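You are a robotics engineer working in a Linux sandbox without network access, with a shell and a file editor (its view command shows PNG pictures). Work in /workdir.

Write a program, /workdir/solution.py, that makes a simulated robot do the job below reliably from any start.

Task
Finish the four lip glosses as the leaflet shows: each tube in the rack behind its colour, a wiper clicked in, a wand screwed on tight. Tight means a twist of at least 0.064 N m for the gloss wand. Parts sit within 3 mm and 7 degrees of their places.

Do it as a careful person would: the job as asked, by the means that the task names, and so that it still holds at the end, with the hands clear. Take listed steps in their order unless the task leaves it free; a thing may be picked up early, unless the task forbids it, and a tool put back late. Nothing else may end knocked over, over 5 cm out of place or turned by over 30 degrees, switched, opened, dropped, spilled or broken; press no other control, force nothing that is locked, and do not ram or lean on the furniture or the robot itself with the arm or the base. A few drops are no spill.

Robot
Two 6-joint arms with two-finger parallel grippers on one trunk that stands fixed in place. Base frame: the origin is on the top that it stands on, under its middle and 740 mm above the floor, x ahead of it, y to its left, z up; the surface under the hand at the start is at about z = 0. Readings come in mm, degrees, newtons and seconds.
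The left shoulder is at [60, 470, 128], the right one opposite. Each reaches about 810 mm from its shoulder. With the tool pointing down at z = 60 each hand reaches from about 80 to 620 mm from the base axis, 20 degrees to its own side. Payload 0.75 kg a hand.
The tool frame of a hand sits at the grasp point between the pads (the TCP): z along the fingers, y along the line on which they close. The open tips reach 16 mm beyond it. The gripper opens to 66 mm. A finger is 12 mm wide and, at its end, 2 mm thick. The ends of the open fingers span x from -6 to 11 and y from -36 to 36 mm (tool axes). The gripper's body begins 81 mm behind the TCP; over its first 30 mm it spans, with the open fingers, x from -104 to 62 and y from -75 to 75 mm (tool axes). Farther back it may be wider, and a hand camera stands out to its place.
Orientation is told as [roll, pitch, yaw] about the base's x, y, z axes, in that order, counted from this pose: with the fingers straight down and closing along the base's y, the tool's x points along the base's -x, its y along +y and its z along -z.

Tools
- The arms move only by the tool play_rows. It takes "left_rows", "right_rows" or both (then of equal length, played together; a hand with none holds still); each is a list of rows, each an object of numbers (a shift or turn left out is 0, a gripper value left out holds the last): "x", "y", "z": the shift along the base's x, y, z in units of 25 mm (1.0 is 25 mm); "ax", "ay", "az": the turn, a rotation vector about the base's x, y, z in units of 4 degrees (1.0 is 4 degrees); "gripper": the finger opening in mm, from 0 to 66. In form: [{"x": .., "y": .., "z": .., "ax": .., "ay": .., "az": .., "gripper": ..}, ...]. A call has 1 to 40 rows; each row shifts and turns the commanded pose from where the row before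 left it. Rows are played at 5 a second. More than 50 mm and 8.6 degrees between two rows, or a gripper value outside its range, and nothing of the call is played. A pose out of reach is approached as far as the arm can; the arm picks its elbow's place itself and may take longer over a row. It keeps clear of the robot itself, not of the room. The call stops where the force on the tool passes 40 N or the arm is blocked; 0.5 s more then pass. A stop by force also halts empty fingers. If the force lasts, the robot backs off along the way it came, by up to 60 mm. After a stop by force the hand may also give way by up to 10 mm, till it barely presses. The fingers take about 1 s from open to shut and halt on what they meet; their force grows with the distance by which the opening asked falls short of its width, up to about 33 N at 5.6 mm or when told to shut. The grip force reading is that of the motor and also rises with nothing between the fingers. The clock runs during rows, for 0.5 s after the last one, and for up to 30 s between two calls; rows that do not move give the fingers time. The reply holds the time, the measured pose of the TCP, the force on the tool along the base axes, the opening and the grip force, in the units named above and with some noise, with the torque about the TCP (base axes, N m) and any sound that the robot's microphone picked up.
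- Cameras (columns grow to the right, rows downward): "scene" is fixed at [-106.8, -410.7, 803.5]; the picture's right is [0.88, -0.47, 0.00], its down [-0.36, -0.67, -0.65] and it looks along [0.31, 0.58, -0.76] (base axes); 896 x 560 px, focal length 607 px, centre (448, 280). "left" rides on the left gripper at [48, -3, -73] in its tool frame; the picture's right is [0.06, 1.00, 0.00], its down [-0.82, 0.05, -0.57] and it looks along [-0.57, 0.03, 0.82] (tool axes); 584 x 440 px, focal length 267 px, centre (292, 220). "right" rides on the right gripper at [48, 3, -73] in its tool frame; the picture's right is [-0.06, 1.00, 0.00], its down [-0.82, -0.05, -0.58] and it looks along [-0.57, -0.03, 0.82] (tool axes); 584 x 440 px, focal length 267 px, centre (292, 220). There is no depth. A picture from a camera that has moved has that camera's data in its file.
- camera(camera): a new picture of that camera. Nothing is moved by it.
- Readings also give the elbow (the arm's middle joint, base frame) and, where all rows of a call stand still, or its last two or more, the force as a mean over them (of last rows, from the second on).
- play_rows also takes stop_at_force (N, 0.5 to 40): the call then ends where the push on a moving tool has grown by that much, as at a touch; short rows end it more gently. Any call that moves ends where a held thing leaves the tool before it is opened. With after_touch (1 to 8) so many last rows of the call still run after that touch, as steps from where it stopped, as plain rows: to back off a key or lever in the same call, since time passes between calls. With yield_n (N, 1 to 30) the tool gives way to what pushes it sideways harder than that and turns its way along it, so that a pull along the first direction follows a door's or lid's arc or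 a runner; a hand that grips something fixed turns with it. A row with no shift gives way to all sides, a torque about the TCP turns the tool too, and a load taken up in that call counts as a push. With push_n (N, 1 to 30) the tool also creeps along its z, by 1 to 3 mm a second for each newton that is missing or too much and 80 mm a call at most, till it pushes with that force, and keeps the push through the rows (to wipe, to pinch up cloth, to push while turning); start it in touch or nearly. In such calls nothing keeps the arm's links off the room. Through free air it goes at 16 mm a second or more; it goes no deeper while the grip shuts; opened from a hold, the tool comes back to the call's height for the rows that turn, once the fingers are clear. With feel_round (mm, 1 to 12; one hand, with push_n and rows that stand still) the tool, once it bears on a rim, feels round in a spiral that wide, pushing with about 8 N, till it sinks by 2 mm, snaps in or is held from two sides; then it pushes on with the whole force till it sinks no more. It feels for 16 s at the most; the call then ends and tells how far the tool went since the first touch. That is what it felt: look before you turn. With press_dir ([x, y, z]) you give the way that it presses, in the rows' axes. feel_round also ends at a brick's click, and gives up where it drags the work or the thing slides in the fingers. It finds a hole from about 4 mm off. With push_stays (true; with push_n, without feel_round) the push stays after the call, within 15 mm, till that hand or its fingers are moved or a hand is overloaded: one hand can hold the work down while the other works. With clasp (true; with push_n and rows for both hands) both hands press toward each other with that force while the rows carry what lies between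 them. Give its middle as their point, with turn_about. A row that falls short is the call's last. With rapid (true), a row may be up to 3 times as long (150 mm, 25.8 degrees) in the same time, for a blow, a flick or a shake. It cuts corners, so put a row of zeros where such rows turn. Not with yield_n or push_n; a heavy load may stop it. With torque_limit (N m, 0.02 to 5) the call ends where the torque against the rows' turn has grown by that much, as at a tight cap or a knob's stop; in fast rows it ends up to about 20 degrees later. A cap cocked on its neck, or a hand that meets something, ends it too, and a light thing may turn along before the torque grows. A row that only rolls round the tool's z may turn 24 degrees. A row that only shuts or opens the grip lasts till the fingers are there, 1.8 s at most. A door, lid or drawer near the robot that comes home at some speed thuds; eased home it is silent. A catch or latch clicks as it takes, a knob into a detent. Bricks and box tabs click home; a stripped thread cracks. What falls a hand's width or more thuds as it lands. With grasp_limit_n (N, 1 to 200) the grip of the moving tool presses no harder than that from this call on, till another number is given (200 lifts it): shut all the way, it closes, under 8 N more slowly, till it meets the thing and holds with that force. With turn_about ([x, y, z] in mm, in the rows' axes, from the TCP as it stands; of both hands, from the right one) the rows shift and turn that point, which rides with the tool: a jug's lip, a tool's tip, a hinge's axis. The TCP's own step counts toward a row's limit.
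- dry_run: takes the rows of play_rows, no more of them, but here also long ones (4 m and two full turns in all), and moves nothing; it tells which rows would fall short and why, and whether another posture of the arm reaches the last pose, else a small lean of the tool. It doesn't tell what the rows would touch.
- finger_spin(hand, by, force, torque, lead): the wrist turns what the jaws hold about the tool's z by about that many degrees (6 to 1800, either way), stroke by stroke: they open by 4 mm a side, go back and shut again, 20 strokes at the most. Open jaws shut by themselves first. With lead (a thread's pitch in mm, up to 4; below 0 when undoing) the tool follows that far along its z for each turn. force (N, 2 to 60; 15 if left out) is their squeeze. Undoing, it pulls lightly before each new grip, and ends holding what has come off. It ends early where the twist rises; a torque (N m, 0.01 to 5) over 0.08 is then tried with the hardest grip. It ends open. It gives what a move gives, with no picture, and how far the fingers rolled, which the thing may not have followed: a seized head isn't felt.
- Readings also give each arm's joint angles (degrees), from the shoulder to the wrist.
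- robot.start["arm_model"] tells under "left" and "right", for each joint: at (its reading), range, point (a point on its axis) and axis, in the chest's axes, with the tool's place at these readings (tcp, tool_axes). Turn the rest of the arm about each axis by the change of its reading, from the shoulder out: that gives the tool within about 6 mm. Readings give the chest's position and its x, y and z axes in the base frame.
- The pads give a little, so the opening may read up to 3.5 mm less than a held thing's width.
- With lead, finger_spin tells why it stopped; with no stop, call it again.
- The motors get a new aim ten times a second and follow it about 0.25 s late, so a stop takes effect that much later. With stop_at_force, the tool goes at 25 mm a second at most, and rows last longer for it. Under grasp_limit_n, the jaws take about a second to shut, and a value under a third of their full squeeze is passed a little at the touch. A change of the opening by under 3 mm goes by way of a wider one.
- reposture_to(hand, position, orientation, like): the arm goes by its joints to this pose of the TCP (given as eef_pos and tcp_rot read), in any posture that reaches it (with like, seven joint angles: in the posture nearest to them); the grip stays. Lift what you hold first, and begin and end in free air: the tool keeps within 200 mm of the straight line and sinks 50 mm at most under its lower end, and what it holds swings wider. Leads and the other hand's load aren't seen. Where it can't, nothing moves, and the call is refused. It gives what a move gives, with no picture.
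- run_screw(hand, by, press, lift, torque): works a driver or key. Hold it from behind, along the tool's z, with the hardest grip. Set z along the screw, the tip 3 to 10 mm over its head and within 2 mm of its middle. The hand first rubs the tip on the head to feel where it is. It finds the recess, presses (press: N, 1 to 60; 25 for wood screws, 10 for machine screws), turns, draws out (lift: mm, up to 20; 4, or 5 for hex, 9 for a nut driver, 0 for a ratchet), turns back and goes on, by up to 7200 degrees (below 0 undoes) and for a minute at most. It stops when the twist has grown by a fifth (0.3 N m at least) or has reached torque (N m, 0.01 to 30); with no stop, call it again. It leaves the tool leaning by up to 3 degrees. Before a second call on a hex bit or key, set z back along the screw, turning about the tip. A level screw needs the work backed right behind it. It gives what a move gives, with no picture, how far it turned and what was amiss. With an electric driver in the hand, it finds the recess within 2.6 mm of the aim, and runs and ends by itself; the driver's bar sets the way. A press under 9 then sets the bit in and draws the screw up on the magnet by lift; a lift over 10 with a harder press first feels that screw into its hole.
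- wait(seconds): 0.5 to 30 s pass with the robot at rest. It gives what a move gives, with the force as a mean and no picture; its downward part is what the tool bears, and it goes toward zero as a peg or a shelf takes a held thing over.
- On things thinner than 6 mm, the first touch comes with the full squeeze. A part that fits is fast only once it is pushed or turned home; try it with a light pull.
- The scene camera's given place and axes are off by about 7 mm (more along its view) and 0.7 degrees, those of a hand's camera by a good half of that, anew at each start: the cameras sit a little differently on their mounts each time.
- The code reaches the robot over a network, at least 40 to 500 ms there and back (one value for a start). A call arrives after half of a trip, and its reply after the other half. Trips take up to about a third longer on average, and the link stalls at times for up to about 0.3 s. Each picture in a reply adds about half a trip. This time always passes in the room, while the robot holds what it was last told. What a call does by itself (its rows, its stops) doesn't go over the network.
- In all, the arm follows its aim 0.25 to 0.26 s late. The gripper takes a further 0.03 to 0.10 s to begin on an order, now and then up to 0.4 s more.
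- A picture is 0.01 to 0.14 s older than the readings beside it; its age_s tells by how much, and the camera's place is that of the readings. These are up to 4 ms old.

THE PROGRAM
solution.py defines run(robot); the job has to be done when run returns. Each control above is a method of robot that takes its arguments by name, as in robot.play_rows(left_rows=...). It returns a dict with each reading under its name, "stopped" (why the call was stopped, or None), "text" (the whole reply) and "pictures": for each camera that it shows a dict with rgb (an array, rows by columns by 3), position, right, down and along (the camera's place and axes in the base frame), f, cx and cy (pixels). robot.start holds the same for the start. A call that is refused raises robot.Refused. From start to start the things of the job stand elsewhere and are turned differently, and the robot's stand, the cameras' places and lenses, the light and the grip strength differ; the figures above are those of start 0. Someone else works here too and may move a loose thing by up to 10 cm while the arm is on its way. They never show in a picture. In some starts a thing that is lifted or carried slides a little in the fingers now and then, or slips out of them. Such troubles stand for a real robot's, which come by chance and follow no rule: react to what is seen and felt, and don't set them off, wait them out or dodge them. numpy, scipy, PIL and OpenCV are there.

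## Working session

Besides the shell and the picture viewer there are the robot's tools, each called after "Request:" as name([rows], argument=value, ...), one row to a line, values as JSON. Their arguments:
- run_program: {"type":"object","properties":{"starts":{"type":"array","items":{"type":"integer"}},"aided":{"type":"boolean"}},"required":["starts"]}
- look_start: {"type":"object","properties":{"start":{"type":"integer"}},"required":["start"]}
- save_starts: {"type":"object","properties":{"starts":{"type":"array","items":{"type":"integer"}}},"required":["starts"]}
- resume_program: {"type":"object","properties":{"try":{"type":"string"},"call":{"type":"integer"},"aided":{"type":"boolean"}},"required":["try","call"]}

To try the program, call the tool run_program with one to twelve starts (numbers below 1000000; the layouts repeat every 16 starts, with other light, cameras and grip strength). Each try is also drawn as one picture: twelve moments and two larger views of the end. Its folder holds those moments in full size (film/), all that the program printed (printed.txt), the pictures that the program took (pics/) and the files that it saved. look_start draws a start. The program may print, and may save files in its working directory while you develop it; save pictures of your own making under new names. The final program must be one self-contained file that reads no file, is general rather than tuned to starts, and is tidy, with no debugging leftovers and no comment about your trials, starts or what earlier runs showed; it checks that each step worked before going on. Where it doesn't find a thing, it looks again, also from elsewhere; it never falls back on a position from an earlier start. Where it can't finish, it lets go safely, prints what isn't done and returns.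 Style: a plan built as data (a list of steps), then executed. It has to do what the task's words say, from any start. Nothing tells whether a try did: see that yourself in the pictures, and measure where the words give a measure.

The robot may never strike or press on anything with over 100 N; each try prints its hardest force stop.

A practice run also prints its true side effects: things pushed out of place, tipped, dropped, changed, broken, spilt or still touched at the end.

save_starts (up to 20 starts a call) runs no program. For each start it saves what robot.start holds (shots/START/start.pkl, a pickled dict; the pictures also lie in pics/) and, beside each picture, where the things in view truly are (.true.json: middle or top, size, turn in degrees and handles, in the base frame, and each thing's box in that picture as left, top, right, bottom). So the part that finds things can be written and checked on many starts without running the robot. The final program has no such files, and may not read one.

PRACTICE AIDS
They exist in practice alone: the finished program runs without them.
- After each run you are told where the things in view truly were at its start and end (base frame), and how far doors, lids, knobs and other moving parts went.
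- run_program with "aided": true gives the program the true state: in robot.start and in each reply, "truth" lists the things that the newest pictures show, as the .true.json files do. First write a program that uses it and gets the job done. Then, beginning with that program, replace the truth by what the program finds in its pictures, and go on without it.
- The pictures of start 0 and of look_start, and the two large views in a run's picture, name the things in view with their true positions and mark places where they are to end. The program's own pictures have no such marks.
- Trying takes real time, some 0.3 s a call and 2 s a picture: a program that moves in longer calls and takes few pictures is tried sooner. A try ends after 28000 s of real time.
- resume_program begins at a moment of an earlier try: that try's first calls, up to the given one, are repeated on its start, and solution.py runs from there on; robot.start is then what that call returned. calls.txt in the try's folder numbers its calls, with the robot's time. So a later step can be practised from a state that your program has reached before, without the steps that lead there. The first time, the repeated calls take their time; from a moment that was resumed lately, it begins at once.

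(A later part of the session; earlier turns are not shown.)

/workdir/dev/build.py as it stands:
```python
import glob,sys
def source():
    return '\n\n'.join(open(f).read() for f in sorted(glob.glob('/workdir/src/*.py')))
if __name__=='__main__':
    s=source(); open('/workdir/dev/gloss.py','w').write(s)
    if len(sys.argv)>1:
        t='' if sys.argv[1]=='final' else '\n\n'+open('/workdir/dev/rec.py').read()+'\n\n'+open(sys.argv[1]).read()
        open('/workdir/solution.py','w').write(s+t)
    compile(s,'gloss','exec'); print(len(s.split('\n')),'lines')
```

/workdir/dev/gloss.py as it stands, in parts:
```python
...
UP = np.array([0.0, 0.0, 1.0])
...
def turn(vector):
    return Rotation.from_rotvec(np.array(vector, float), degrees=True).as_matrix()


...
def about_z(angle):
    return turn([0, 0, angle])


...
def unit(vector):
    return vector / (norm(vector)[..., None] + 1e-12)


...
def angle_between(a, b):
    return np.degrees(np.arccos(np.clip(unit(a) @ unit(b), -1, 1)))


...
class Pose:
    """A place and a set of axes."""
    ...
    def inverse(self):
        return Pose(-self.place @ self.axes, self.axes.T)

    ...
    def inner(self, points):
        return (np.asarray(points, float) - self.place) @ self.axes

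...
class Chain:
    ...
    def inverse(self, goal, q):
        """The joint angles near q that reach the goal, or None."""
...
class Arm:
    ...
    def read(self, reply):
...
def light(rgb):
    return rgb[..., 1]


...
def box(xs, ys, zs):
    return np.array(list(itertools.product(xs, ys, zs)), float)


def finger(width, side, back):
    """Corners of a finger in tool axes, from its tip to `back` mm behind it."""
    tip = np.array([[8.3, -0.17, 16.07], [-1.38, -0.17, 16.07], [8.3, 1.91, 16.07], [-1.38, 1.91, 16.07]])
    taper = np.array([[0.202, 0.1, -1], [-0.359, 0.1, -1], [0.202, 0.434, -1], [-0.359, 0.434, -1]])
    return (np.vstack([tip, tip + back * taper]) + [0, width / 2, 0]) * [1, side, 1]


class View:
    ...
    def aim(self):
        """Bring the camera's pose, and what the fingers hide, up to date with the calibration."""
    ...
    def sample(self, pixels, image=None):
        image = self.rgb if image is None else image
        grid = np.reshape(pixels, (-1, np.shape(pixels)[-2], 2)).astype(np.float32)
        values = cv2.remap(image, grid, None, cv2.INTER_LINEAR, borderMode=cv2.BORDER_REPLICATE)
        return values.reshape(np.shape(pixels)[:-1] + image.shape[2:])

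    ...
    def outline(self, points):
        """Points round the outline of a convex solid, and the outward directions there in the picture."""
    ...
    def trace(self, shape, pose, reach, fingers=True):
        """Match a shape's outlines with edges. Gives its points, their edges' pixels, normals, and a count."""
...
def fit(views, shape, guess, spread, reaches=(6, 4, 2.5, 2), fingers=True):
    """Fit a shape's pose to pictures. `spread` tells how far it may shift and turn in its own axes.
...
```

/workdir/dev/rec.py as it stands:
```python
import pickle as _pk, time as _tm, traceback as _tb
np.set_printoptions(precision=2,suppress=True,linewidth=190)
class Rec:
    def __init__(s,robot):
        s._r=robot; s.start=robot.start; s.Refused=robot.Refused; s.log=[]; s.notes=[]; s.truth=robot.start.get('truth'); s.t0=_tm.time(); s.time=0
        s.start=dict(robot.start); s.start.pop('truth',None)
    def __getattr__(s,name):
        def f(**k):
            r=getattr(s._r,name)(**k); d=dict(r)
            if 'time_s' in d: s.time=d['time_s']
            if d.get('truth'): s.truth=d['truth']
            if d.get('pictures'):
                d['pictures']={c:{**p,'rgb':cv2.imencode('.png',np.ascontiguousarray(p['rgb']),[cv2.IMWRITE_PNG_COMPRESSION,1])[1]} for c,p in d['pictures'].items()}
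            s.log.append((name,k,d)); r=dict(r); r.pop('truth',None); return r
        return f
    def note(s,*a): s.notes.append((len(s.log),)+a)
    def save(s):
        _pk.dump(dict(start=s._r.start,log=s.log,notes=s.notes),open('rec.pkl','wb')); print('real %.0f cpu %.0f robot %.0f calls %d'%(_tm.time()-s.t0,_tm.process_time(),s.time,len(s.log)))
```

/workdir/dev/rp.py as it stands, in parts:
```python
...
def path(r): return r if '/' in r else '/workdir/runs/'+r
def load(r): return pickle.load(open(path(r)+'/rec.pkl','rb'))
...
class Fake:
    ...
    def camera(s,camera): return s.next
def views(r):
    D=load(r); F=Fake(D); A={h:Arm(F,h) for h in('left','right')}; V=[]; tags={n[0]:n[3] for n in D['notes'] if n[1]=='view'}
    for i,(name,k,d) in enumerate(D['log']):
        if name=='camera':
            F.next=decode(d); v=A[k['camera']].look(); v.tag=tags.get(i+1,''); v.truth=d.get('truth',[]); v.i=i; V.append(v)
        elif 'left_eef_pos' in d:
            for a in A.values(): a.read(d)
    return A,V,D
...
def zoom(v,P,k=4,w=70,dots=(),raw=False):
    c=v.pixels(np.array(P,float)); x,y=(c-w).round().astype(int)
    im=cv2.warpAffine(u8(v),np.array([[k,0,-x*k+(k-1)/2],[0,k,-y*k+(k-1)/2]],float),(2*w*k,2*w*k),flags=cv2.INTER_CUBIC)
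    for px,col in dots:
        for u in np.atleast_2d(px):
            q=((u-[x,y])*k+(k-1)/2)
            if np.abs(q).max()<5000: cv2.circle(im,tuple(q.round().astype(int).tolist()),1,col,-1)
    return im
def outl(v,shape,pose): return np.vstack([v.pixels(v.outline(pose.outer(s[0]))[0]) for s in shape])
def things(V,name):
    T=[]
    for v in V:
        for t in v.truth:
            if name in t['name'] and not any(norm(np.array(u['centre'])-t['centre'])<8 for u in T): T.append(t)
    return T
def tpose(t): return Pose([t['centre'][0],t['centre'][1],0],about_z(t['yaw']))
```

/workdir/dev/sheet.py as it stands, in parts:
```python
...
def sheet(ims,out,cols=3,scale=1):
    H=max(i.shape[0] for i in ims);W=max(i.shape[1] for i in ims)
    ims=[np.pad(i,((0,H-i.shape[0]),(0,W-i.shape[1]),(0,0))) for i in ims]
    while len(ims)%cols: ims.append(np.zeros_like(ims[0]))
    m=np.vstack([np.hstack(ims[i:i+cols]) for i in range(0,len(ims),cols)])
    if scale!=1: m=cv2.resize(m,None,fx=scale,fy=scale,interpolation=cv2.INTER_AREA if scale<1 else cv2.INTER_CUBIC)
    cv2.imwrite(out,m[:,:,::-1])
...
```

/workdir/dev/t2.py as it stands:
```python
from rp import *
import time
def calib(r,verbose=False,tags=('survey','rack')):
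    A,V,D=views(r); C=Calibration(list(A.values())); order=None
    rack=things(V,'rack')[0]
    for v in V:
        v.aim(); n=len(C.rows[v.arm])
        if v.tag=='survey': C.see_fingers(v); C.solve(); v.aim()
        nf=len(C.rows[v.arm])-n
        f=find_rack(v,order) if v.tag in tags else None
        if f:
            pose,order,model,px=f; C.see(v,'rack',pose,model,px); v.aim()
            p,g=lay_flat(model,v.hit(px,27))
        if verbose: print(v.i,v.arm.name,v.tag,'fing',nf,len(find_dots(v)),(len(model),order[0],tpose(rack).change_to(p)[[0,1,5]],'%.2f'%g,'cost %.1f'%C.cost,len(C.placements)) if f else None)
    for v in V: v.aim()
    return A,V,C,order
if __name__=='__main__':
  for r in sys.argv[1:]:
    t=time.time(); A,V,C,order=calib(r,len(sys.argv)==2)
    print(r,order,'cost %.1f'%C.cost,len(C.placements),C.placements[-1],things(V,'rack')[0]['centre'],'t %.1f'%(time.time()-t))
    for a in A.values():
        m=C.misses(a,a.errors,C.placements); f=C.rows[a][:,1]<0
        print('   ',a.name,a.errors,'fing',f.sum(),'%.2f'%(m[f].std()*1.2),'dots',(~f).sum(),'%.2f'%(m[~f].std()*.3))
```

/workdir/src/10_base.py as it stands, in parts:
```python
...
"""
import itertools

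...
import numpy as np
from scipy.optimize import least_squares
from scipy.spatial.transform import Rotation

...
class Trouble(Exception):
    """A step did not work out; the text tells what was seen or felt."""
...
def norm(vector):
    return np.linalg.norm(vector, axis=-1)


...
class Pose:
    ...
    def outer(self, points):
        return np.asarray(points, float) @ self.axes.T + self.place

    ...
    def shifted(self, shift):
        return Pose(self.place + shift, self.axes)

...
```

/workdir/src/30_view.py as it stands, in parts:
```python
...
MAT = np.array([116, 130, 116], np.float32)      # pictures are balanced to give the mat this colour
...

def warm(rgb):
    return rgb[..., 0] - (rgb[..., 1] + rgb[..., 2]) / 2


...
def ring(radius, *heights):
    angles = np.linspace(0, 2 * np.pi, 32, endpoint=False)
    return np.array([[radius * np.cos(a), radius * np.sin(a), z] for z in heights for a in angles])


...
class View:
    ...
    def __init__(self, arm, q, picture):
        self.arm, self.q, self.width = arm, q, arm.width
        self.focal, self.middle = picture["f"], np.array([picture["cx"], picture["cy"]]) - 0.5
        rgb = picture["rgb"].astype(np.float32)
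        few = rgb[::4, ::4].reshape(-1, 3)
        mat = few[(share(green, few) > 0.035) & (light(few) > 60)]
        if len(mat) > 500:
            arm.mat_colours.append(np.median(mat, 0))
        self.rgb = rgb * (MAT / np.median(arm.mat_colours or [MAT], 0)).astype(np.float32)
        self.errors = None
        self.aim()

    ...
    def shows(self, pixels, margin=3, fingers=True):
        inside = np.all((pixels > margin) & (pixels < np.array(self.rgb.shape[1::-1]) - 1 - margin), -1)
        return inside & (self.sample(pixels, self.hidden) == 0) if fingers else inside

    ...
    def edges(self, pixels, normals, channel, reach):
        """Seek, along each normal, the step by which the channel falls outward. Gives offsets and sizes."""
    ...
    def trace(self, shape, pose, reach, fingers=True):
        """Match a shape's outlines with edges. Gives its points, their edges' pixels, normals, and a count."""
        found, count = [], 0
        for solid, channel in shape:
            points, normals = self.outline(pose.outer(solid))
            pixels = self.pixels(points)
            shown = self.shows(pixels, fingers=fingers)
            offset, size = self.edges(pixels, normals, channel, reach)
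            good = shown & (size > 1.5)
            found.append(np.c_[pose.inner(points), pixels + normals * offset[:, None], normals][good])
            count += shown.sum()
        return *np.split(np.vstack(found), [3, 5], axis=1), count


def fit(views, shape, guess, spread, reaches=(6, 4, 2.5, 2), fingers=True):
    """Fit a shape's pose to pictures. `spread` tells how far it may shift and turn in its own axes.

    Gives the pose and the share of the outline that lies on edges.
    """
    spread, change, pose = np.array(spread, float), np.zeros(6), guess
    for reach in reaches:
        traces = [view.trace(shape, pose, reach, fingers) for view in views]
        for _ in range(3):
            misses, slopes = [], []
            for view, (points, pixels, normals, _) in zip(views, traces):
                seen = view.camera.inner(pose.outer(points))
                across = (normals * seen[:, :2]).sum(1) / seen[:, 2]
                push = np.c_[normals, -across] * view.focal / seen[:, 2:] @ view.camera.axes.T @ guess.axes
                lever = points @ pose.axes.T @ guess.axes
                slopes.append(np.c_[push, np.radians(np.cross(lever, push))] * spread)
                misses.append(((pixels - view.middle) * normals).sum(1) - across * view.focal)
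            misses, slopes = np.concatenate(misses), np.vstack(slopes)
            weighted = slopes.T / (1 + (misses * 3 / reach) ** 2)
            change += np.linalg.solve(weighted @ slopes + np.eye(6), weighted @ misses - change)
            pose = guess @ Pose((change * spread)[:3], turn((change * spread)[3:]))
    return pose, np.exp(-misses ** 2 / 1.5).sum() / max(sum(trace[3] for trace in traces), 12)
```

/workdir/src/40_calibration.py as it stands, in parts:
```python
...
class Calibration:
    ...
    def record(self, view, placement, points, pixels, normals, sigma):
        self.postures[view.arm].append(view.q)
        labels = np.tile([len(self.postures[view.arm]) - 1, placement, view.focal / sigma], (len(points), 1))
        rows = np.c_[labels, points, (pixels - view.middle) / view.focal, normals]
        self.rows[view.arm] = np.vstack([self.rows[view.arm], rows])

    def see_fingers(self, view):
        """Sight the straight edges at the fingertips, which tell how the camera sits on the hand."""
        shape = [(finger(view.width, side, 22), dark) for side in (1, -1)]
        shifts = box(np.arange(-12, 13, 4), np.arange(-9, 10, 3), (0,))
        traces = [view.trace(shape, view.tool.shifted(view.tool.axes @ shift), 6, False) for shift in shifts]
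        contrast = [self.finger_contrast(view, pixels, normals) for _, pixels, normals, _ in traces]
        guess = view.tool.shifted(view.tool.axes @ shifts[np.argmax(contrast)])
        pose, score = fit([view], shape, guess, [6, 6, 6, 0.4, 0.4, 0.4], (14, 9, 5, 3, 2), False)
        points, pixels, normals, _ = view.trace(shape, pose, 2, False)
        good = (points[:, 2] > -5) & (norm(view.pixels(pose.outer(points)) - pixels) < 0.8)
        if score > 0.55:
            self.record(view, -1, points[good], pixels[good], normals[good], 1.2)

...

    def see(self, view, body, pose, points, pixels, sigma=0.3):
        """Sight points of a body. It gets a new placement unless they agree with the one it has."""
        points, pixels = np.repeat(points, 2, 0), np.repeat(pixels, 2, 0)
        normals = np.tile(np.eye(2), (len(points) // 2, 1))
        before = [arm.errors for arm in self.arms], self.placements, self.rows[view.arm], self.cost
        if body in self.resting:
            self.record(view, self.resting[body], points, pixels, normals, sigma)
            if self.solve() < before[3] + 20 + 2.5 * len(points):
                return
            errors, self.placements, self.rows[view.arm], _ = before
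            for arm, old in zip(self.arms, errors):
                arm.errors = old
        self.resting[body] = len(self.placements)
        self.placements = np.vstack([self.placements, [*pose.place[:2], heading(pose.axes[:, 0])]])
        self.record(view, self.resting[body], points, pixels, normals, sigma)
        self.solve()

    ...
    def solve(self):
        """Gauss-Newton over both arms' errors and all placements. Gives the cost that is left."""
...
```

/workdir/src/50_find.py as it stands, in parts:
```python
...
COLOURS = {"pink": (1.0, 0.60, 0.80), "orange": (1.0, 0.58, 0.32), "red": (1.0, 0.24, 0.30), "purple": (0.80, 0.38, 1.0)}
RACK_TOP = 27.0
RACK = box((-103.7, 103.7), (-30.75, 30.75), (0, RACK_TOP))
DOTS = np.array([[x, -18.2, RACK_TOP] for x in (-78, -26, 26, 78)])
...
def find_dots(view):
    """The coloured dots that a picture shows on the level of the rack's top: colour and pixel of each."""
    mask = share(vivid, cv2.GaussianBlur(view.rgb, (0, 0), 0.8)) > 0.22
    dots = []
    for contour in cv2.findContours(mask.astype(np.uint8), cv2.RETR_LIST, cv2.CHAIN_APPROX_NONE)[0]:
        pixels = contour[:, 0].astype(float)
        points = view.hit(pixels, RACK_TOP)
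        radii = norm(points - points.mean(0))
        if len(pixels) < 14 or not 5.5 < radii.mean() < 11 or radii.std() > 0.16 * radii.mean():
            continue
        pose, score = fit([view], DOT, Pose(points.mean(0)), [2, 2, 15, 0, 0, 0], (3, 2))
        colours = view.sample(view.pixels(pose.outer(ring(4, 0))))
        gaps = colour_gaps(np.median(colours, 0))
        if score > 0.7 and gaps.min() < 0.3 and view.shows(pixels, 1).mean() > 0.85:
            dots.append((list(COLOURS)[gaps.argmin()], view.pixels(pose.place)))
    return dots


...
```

```bash
cd /workdir; python - <<'E'
s=open('src/40_calibration.py').read()
a=s.index('    def see_fingers'); b=s.index('    def see(self')
s=s[:a]+'''    def see_fingers(self, views):
        """Sight the fingers' straight edges in the mean of some pictures: they tell how the camera sits."""
        view = copy.copy(views[-1])
        view.rgb = np.mean([each.rgb for each in views], 0)
        shape = [(finger(view.width, side, 22), dark) for side in (1, -1)]
        points, normals = map(np.vstack, zip(*(view.outline(view.tool.outer(solid)) for solid, _ in shape)))
        shifts = box(*[np.arange(-14, 14.1, 1.5)] * 2, np.arange(-18, 18.1, 3)) @ view.tool.axes.T
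        pixels = view.pixels(points + shifts[:, None])
        inside, outside = (np.minimum(light(view.sample(pixels + step * normals)), 90) for step in (-3, 3))
        guess = view.tool.shifted(shifts[(outside - inside).sum(1).argmax()])
        pose, score = fit([view], shape, guess, [6, 6, 6, 0.4, 0.4, 0.4], (6, 4, 3, 2), False)
        points, pixels, normals, _ = view.trace(shape, pose, 2, False)
        good = (points[:, 2] > -5) & (norm(view.pixels(pose.outer(points)) - pixels) < 0.8)
        if score < 0.55:
            raise Trouble(f"the {view.arm.name} camera does not show its fingers clearly")
        self.record(view, -1, points[good], pixels[good], normals[good], 0.6)
        self.solve()

'''+s[b:]
open('src/40_calibration.py','w').write(s)
s=open('src/10_base.py').read()
s=s.replace('import itertools','import copy\nimport itertools').replace('from scipy.optimize import least_squares\n','')
open('src/10_base.py','w').write(s)
s=open('dev/t2.py').read()
s=s.replace("        if v.tag=='survey': C.see_fingers(v); C.solve(); v.aim()\n","").replace("    for v in V:\n        v.aim(); n=","    for a in A.values(): C.see_fingers([v for v in V if v.tag=='survey' and v.arm is a])\n    for v in V:\n        v.aim(); n=").replace("*1.2)","*.6)")
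open('dev/t2.py','w').write(s)
E
cd dev; python build.py; python t2.py 012_start0;  python t2.py 012_start{1,2,4,7,11,12,14}
```

```text
676 lines
5 left survey fing 0 3 (4, 'purple', array([435.3 ,  22.53, 126.4 ]), '0.82', 'cost 47.1', 1)
7 left survey fing 0 2 None
9 left survey fing 0 4 None
11 left survey fing 0 4 None
13 left rack fing 0 2 None
15 left rack fing 0 0 None
17 left rack fing 0 3 None
19 left rack fing 0 4 None
21 left rack fing 0 3 None
23 left rack fing 0 0 None
26 left wiper fing 0 0 None
28 left wiper fing 0 0 None
31 left gloss tube fing 0 1 None
33 left gloss tube fing 0 0 None
37 right survey fing 0 0 None
39 right survey fing 0 0 None
41 right survey fing 0 0 None
43 right survey fing 0 2 None
45 right rack fing 0 3 None
47 right rack fing 0 2 None
49 right rack fing 0 4 None
52 right gloss wand fing 0 2 None
54 right gloss wand fing 0 1 None
57 right gloss wand fing 0 2 None
59 right gloss wand fing 0 0 None
61 right gloss wand fing 0 0 None
63 right gloss wand fing 0 4 None
65 right gloss wand fing 0 0 None
012_start0 ['purple', 'red', 'orange', 'pink'] cost 47.1 1 [741.28 156.52  67.48] [306.0, 134.0, 14.0] t 4.0
    left [-0.   -0.37 -0.35 11.97 -0.4  -1.86 -0.   -0.    0.    0.    0.07  1.42  3.53 -0.33 -0.02  0.  ] fing 121 0.16 dots 8 0.31
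    right [ 0.    0.    0.    0.    0.    0.    0.    0.    0.    0.    0.06  1.61 10.63 -0.14  0.01  0.41] fing 133 0.11 dots 0 nan
012_start1 ['pink', 'orange', 'red', 'purple'] cost 32.8 1 [198.87  54.63  27.05] [197.0, 56.0, 14.0] t 3.7
    left [ 0.6  -0.15 -0.2  -0.35 -1.03  0.6   0.02 -0.03 -0.    0.26 -1.21  0.55  1.56  0.16 -0.09  0.1 ] fing 119 0.12 dots 44 0.13
    right [-0.81 -0.14 -0.2   1.17  1.26 -3.65  0.07 -0.13  0.   -0.26  2.63  2.16 -9.41 -0.19 -0.21  0.03] fing 103 0.13 dots 44 0.10
012_start2 ['pink', 'orange', 'red', 'purple'] cost 45.4 1 [249.8   45.24 152.25] [255.0, 47.0, 14.0] t 4.0
    left [ 2.05  0.22 -0.17 -3.66 -0.48  2.08  0.    0.1  -0.   -0.32 -4.99 -0.71  8.07  0.09  0.19 -0.19] fing 132 0.13 dots 36 0.17
    right [ 0.55  0.44 -0.57 -2.33  2.74 -4.18 -0.14  0.06  0.    0.32 -0.31  0.21 -0.21  0.22  0.17  0.36] fing 115 0.12 dots 42 0.14
012_start4 ['pink', 'orange', 'red', 'purple'] cost 43.4 1 [349.34 132.74 162.24] [353.0, 129.0, 14.0] t 2.8
    left [ 0.48  0.17  0.27 -3.13  1.17  0.42 -0.11 -0.06  0.   -0.34 -2.19  6.24  5.82  0.35 -0.02  0.32] fing 127 0.14 dots 50 0.13
    right [ 1.99  1.09 -0.93 -3.78 -0.77  1.92 -0.02 -0.03 -0.    0.34 -0.97  0.79 -4.66  0.17 -0.51  0.56] fing 111 0.16 dots 28 0.10
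012_start7 ['pink', 'orange', 'red', 'purple'] cost 46.6 1 [266.06   8.97 -91.85] [269.0, 8.0, 14.0] t 4.4
    left [ 2.04  1.1  -0.61 -4.71  0.21  0.16 -0.23  0.03 -0.   -0.04 -5.02 -2.98 -1.7   0.01 -0.29 -0.03] fing 116 0.10 dots 32 0.12
    right [-0.86  0.27 -0.34  2.01  1.37 -0.53 -0.02  0.19  0.    0.04  6.62  1.64  5.16 -0.28  0.23  0.26] fing 119 0.14 dots 64 0.16
012_start11 ['pink', 'orange', 'red', 'purple'] cost 39.8 1 [272.24   5.5   62.88] [273.0, 6.0, 14.0] t 4.5
    left [ 0.52  0.25 -0.11 -1.04 -0.04  0.97  0.03 -0.03  0.   -0.25 -2.7   1.88 -0.37 -0.12  0.44  0.02] fing 117 0.17 dots 46 0.17
    right [ 1.03  0.51 -0.31 -2.56 -0.1   0.55 -0.12  0.04 -0.    0.25 -3.99 -2.11 -3.28 -0.25  0.37  0.35] fing 112 0.13 dots 54 0.08
012_start12 ['pink', 'orange', 'red', 'purple'] cost 28.3 1 [244.51  14.09  45.75] [248.0, 14.0, 14.0] t 4.7
    left [-0.11 -0.79  0.86  0.02  0.26 -0.98  0.13  0.07  0.   -0.08  2.09  3.08 -1.22  0.07  0.02  0.41] fing 112 0.12 dots 40 0.11
    right [ 0.43 -0.17 -0.16 -0.79  0.74 -1.6  -0.05  0.11 -0.    0.08 -0.43  2.76 -4.8   0.07  0.72  0.  ] fing 109 0.11 dots 58 0.10
012_start14 ['pink', 'orange', 'red', 'purple'] cost 57.9 1 [270.13 -25.22 148.01] [267.0, -23.0, 14.0] t 3.3
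    left [-1.88 -0.37  0.14  4.44  0.21 -3.76 -0.12 -0.07  0.    0.18 -0.42  1.55  1.53  0.15 -0.33 -0.65] fing 118 0.13 dots 30 0.12
    right [ 0.55  0.32 -0.18 -2.31 -0.71 -1.73  0.18  0.13 -0.   -0.18 -1.34 -1.23  4.21  0.14  0.09  0.1 ] fing 122 0.16 dots 56 0.22
numpy/_core/_methods.py:222: RuntimeWarning: Degrees of freedom <= 0 for slice
  ret = _var(a, axis=axis, dtype=dtype, out=out, ddof=ddof,
numpy/_core/_methods.py:180: RuntimeWarning: invalid value encountered in divide
  arrmean = um.true_divide(arrmean, div, out=arrmean,
numpy/_core/_methods.py:214: RuntimeWarning: invalid value encountered in scalar divide
  ret = ret.dtype.type(ret / rcount)
```

```bash
cd /workdir; python - <<'E'
s=open('src/50_find.py').read()
s=s.replace("or radii.std() > 0.16 * radii.mean():\n            continue\n","or radii.std() > 0.16 * radii.mean():\n            continue\n        if norm(points.mean(0)) > WORK_RADIUS:\n            continue\n")
s=s.replace("RACK_TOP = 27.0\n","WORK_RADIUS = 580.0\nRACK_TOP = 27.0\n")
open('src/50_find.py','w').write(s)
E
cd dev; python build.py; cat > t3.py <<'E'
from t2 import *
import os
def cal(r):
    f=f'/tmp/cal_{r}.pkl'
    if not os.path.exists(f):
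        A,V,C,order=calib(r); t=things(V,'rack')[0]; x=C.placements[-1]
        pickle.dump(({h:a.errors for h,a in A.items()},x),open(f,'wb'))
    E,x=pickle.load(open(f,'rb')); A,V,D=views(r)
    for h in A: A[h].errors=E[h]
    for v in V: v.aim()
    return A,V,Pose([x[0],x[1],0],about_z(x[2]))
def aimed(v,name):
    L=[t for t in v.truth if name in t['name']]
    return min(L,key=lambda t:norm(v.pixels(np.array(t['centre'],float))-[292,110]))
if __name__=='__main__':
  ims=[]
  for r in sys.argv[4:]:
    A,V,rack=cal('012_start'+r)
    for v in V:
        if v.tag==sys.argv[1]:
            t=aimed(v,v.tag); ims.append(lab(zoom(v,t['centre'],int(sys.argv[2]),int(sys.argv[3])),f"{r}/{v.i} z{t['centre'][2]:.0f} t{t['tilt']}"))
  sheet(ims,'/tmp/s.png',6)
E
python t3.py wiper 5 28 1 7 12 11
```

```text
679 lines
```

View /tmp/s.png

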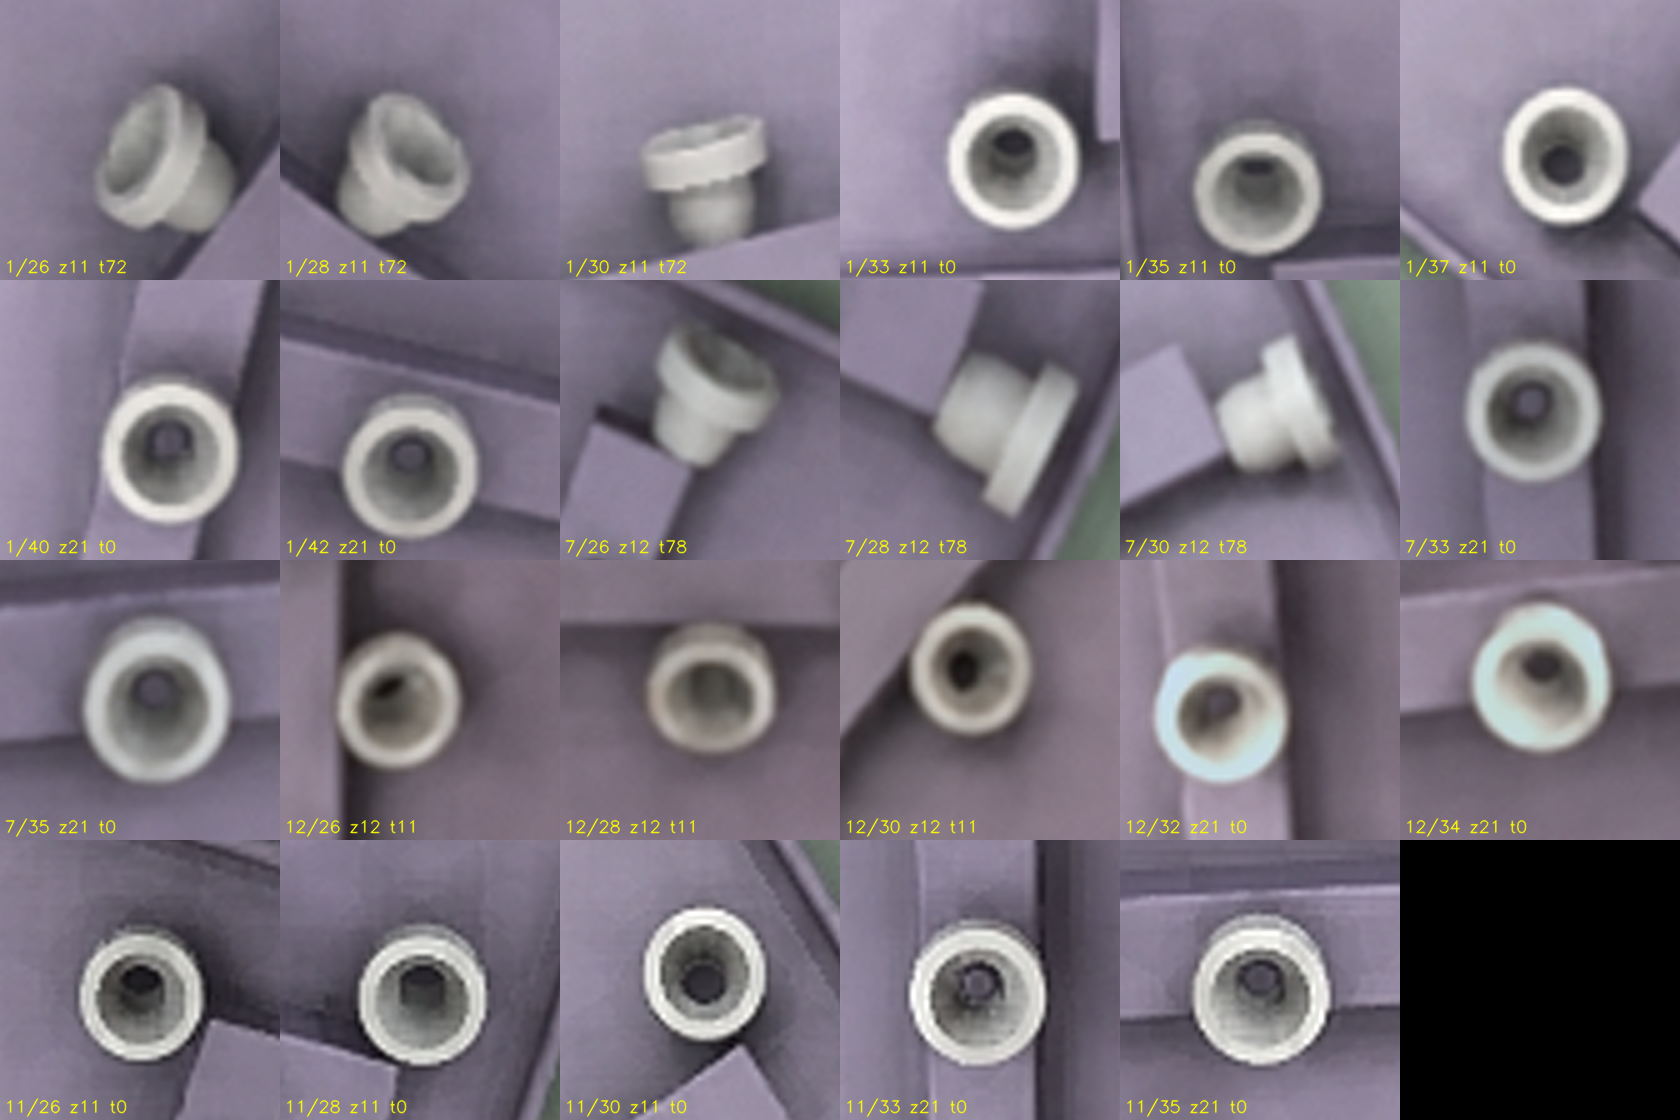

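```bash
cd /workdir/dev; python t3.py "gloss wand" 2 75 0 1 2 4 7 14 12
```

```text
(no output)
```

View /tmp/s.png

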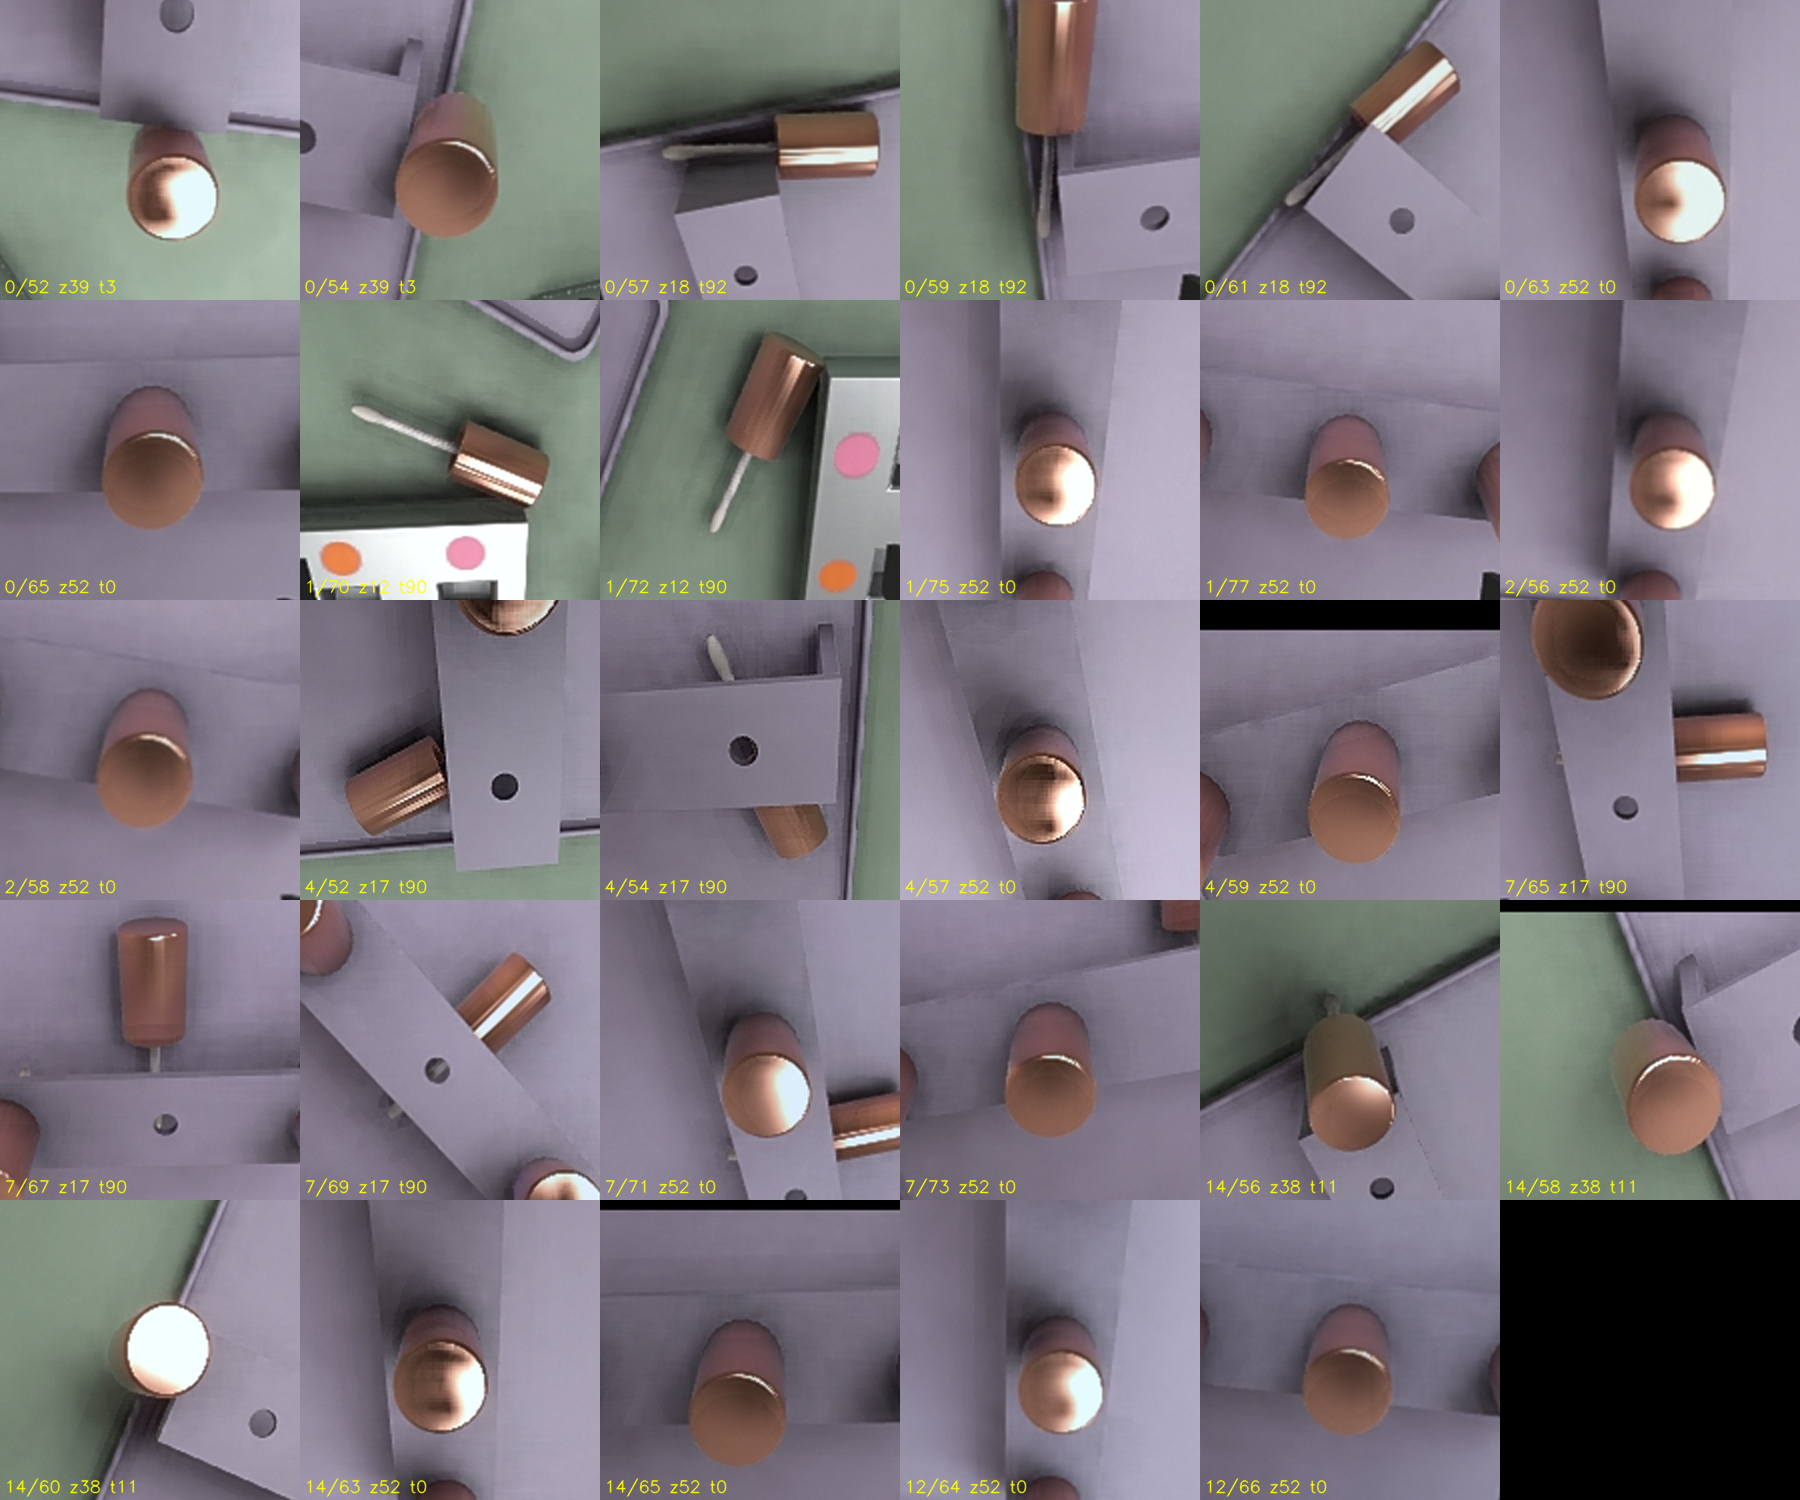

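```bash
cd /workdir; python - <<'E'
s=open('src/30_view.py').read()
a=s.index('        found, count = [], 0\n'); b=s.index('def fit(')
s=s[:a]+'''        pieces = []
        for solid, channel in shape:
            if np.ptp(solid[:, 2]) > 0 or unit(self.camera.place - pose.place) @ pose.axis > 0.2:
                points, normals = self.outline(pose.outer(solid))
                pieces.append((points, self.pixels(points), normals, channel))
        found, count = [np.zeros((0, 7))], 0
        for points, pixels, normals, channel in pieces:
            shown = self.shows(pixels, fingers=fingers)
            for _, rim, outward, other in pieces:
                if other is channel and rim is not pixels:
                    shown &= ((pixels[:, None] - rim) * outward).sum(-1).max(1) > 1
            offset, size = self.edges(pixels, normals, channel, reach)
            good = shown & (size > 1.5)
            found.append(np.c_[pose.inner(points), pixels + normals * offset[:, None], normals][good])
            count += shown.sum()
        return *np.split(np.vstack(found), [3, 5], axis=1), count


'''+s[b:]
s=s.replace('''def warm(rgb):
    return rgb[..., 0] - (rgb[..., 1] + rgb[..., 2]) / 2
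''','''def copper(rgb):
    return rgb[..., 0] - rgb[..., 2] + np.maximum(rgb[..., 1] - 200, 0)


def white(rgb):
    return 2 * rgb[..., 1] - rgb[..., 2]
''')
s=s.replace('''        self.rgb = rgb * (MAT / np.median(arm.mat_colours or [MAT], 0)).astype(np.float32)
''','''        gains = (MAT / np.median(arm.mat_colours or [MAT], 0)).astype(np.float32)
        self.rgb = np.minimum(rgb * gains, 255 * gains.min())
''')
open('src/30_view.py','w').write(s)
E
cd dev; python build.py; cat > t4.py <<'E'
from t3 import *
def tw(v,V,rack,t):  # truth -> calibrated frame
    return (rack@tpose(things(V,'rack')[0]).inverse()).outer(np.array(t['centre'],float))
def groups(r,tag):
    A,V,rack=cal('012_start'+r); G={}
    for v in V:
        if v.tag==tag: t=aimed(v,tag); G.setdefault(tuple(t['centre']),(t,tw(v,V,rack,t),[]))[2].append(v)
    return list(G.values())
def offsets(vs,shape,pose):
    out=[]
    for v in vs:
        p,px,n,_=v.trace(shape,pose,2); d=((px-v.pixels(pose.outer(p)))*n).sum(1)*v.camera.inner(pose.outer(p))[:,2]/v.focal; out.append(np.c_[np.hypot(p[:,0],p[:,1]),p[:,2],d])
    return np.vstack(out)
def best(vs,shape,c,half,tilt,spread):
    R=[]
    for az in (range(0,360,30) if tilt>30 else [0]):
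        ax=about_z(az)@turn([0,tilt if tilt>30 else 0,0])
        for d in ((0,0,0),(3,0,0),(-3,0,0),(0,3,0),(0,-3,0)): R.append(fit(vs,shape,Pose(c+d+ax[:,2]*half,ax),spread,(8,6,4,3,2,2)))
    return max(R,key=lambda x:x[1])
if __name__=='__main__':
  ims=[];O=[]
  if sys.argv[1]=='wiper':
    shape=[(ring(7.25,0,-3),white),(np.vstack([ring(4.9,-3,-9.5),ring(3.3,-12)]),white),(ring(5.4,0),dark)]; half=6; z=(5,28); runs='1 7 12 11 0 2'
  elif sys.argv[1]=='gloss wand':
    shape=[(ring(11.5,0,-36),copper)]; half=39; z=(2,75); runs='0 1 2 4 7 14 12'
  else:
    shape=[(ring(8.2,0),light),(ring(5.4,0),dark)]; half=29.5; z=(3,48); runs='0 1 2 4 7 14 12 11'
  for r in runs.split():
    for t,c,vs in groups(r,sys.argv[1]):
        p,s=best(vs,shape,c,half,t['tilt'],[4,4,4,15,15,0]); o=offsets(vs,shape,p); O.append(o)
        print(r,t['centre'],t['tilt'],len(vs),'%.2f'%s,'top',p.place,'off',p.outer([0,0,-half])-c,'tilt %.1f'%angle_between(p.axis,UP))
        for v in vs[:2]: ims.append(lab(zoom(v,p.outer([0,0,-half*.4]),*z,dots=[(outl(v,shape,p),(0,255,0))]),f'{r}/{v.i}'))
  O=np.vstack(O)
  for k in sorted(set(map(tuple,np.c_[O[:,0].round(0),(O[:,1]/1.5).round()*1.5]))):
    m=(O[:,0].round(0)==k[0])&((O[:,1]/1.5).round()*1.5==k[1])
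    if m.sum()>25: print(np.array(k),m.sum(),'%.2f +- %.2f'%(np.median(O[m,2]),O[m,2].std()))
  sheet(ims[:24],'/tmp/s.png',6)
E
python t4.py wiper; cp /tmp/s.png /tmp/a.png; python t4.py "gloss tube"; cp /tmp/s.png /tmp/b.png; python t4.py "gloss wand"
```

```text
690 lines
1 [193.0, 414.0, 11.0] 72 3 0.76 top [192.6  413.58  15.03] off [-2.6   0.36  2.05] tilt 70.7
1 [174.0, 253.0, 11.0] 0 3 0.93 top [177.67 252.2   17.87] off [-1.41  0.17  0.87] tilt 0.9
1 [199.0, 325.0, 21.0] 0 2 0.93 top [202.31 324.06  28.37] off [-2.99  0.45  1.37] tilt 0.6
7 [236.0, 410.0, 12.0] 78 3 0.76 top [235.02 417.6   11.73] off [ 3.49  0.81 -1.2 ] tilt 81.0
7 [247.0, 277.0, 21.0] 0 2 0.87 top [245.92 278.58  25.73] off [ 2.66  0.78 -1.26] tilt 1.5
12 [233.0, 281.0, 12.0] 11 3 0.85 top [230.01 282.12  17.92] off [2.89 0.94 0.03] tilt 11.0
12 [222.0, 247.0, 21.0] 0 2 0.65 top [217.48 247.36  28.01] off [1.87 0.48 1.01] tilt 2.1
11 [226.0, 360.0, 11.0] 0 3 0.93 top [225.89 359.91  17.42] off [0.21 0.3  0.43] tilt 2.8
11 [250.0, 234.0, 21.0] 0 2 0.92 top [249.5  233.74  27.23] off [-0.07  0.01  0.24] tilt 2.2
0 [228.0, 411.0, 21.0] 0 2 0.93 top [226.11 410.16  27.22] off [ 1.5  -0.5   0.23] tilt 4.1
2 [245.0, 305.0, 21.0] 0 2 0.85 top [244.73 303.81  27.2 ] off [6.29 0.95 0.22] tilt 4.0
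[  3. -12.] 31 -0.12 +- 0.46
[ 5. -0.] 516 -0.01 +- 0.28
[ 7. -3.] 272 0.12 +- 0.38
[ 7. -0.] 443 0.14 +- 0.20
0 [324.0, 471.0, 35.0] 0 2 0.83 top [322.35 470.18  62.66] off [ 3.25 -0.68 -1.77] tilt 3.8
1 [309.0, 422.0, 35.0] 0 2 0.82 top [313.06 420.85  64.7 ] off [-4.66  1.19  0.23] tilt 2.4
2 [347.0, 356.0, 35.0] 0 2 0.85 top [347.15 353.6   62.9 ] off [ 5.46 -1.24 -1.58] tilt 2.4
4 [390.0, 495.0, 35.0] 0 2 0.86 top [383.67 500.62  61.66] off [ 6.29 -1.   -2.74] tilt 4.7
7 [333.0, 396.0, 35.0] 0 2 0.87 top [333.31 397.21  61.4 ] off [ 3.77 -2.89 -2.94] tilt 5.8
14 [349.0, 399.0, 35.0] 0 2 0.81 top [347.72 398.25  64.99] off [-6.35  1.2   0.56] tilt 4.0
12 [316.0, 360.0, 35.0] 0 2 0.71 top [310.7  360.86  63.89] off [ 3.92 -1.39 -0.56] tilt 3.4
11 [343.0, 348.0, 35.0] 0 2 0.87 top [343.12 347.95  62.16] off [-0.54  0.82 -2.33] tilt 1.5
[5. 0.] 378 -0.01 +- 0.28
[8. 0.] 565 -0.02 +- 0.39
0 [270.0, -27.0, 39.0] 3 2 0.53 top [266.29 -29.29  76.52] off [-0.89  0.95 -1.39] tilt 4.0
0 [269.0, -258.0, 18.0] 92 3 0.58 top [ 225.13 -254.25   11.46] off [-2.19  0.24 -1.74] tilt 97.1
0 [281.0, -174.0, 52.0] 0 2 0.68 top [ 274.6  -174.75   89.97] off [-1.38  0.15 -0.98] tilt 2.8
1 [159.0, -29.0, 12.0] 90 2 0.66 top [122.2  -30.98   6.55] off [ 1.54  0.54 -1.94] tilt 95.2
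1 [225.0, -222.0, 52.0] 0 2 0.67 top [ 224.51 -223.18   90.23] off [ 4.37  1.06 -0.71] tilt 3.1
2 [281.0, -218.0, 52.0] 0 2 0.67 top [ 275.22 -219.41   89.83] off [ 0.4   0.29 -1.11] tilt 3.1
4 [294.0, -84.0, 17.0] 90 2 0.57 top [325.86 -59.51  20.29] off [-2.34  2.24 -1.81] tilt 82.5
4 [295.0, -195.0, 52.0] 0 2 0.67 top [ 298.44 -192.12   89.42] off [ 1.39  0.38 -1.56] tilt 1.9
7 [255.0, -242.0, 17.0] 90 3 0.52 top [ 214.46 -239.82   11.22] off [ 0.39  0.25 -0.63] tilt 97.6
7 [265.0, -293.0, 52.0] 0 2 0.71 top [ 261.43 -292.59   89.21] off [-0.28 -0.6  -1.77] tilt 1.7
14 [274.0, -369.0, 38.0] 11 3 0.64 top [ 276.91 -364.41   74.17] off [-0.76  0.75 -2.35] tilt 9.0
14 [276.0, -219.0, 52.0] 0 2 0.65 top [ 279.47 -221.3    89.08] off [ 0.63  0.35 -1.91] tilt 0.8
12 [284.0, -209.0, 52.0] 0 2 0.72 top [ 281.39 -208.71   89.75] off [-0.99 -0.24 -1.24] tilt 1.6
[ 11. -36.] 392 -0.21 +- 0.57
[11.  0.] 727 -0.03 +- 0.42
```

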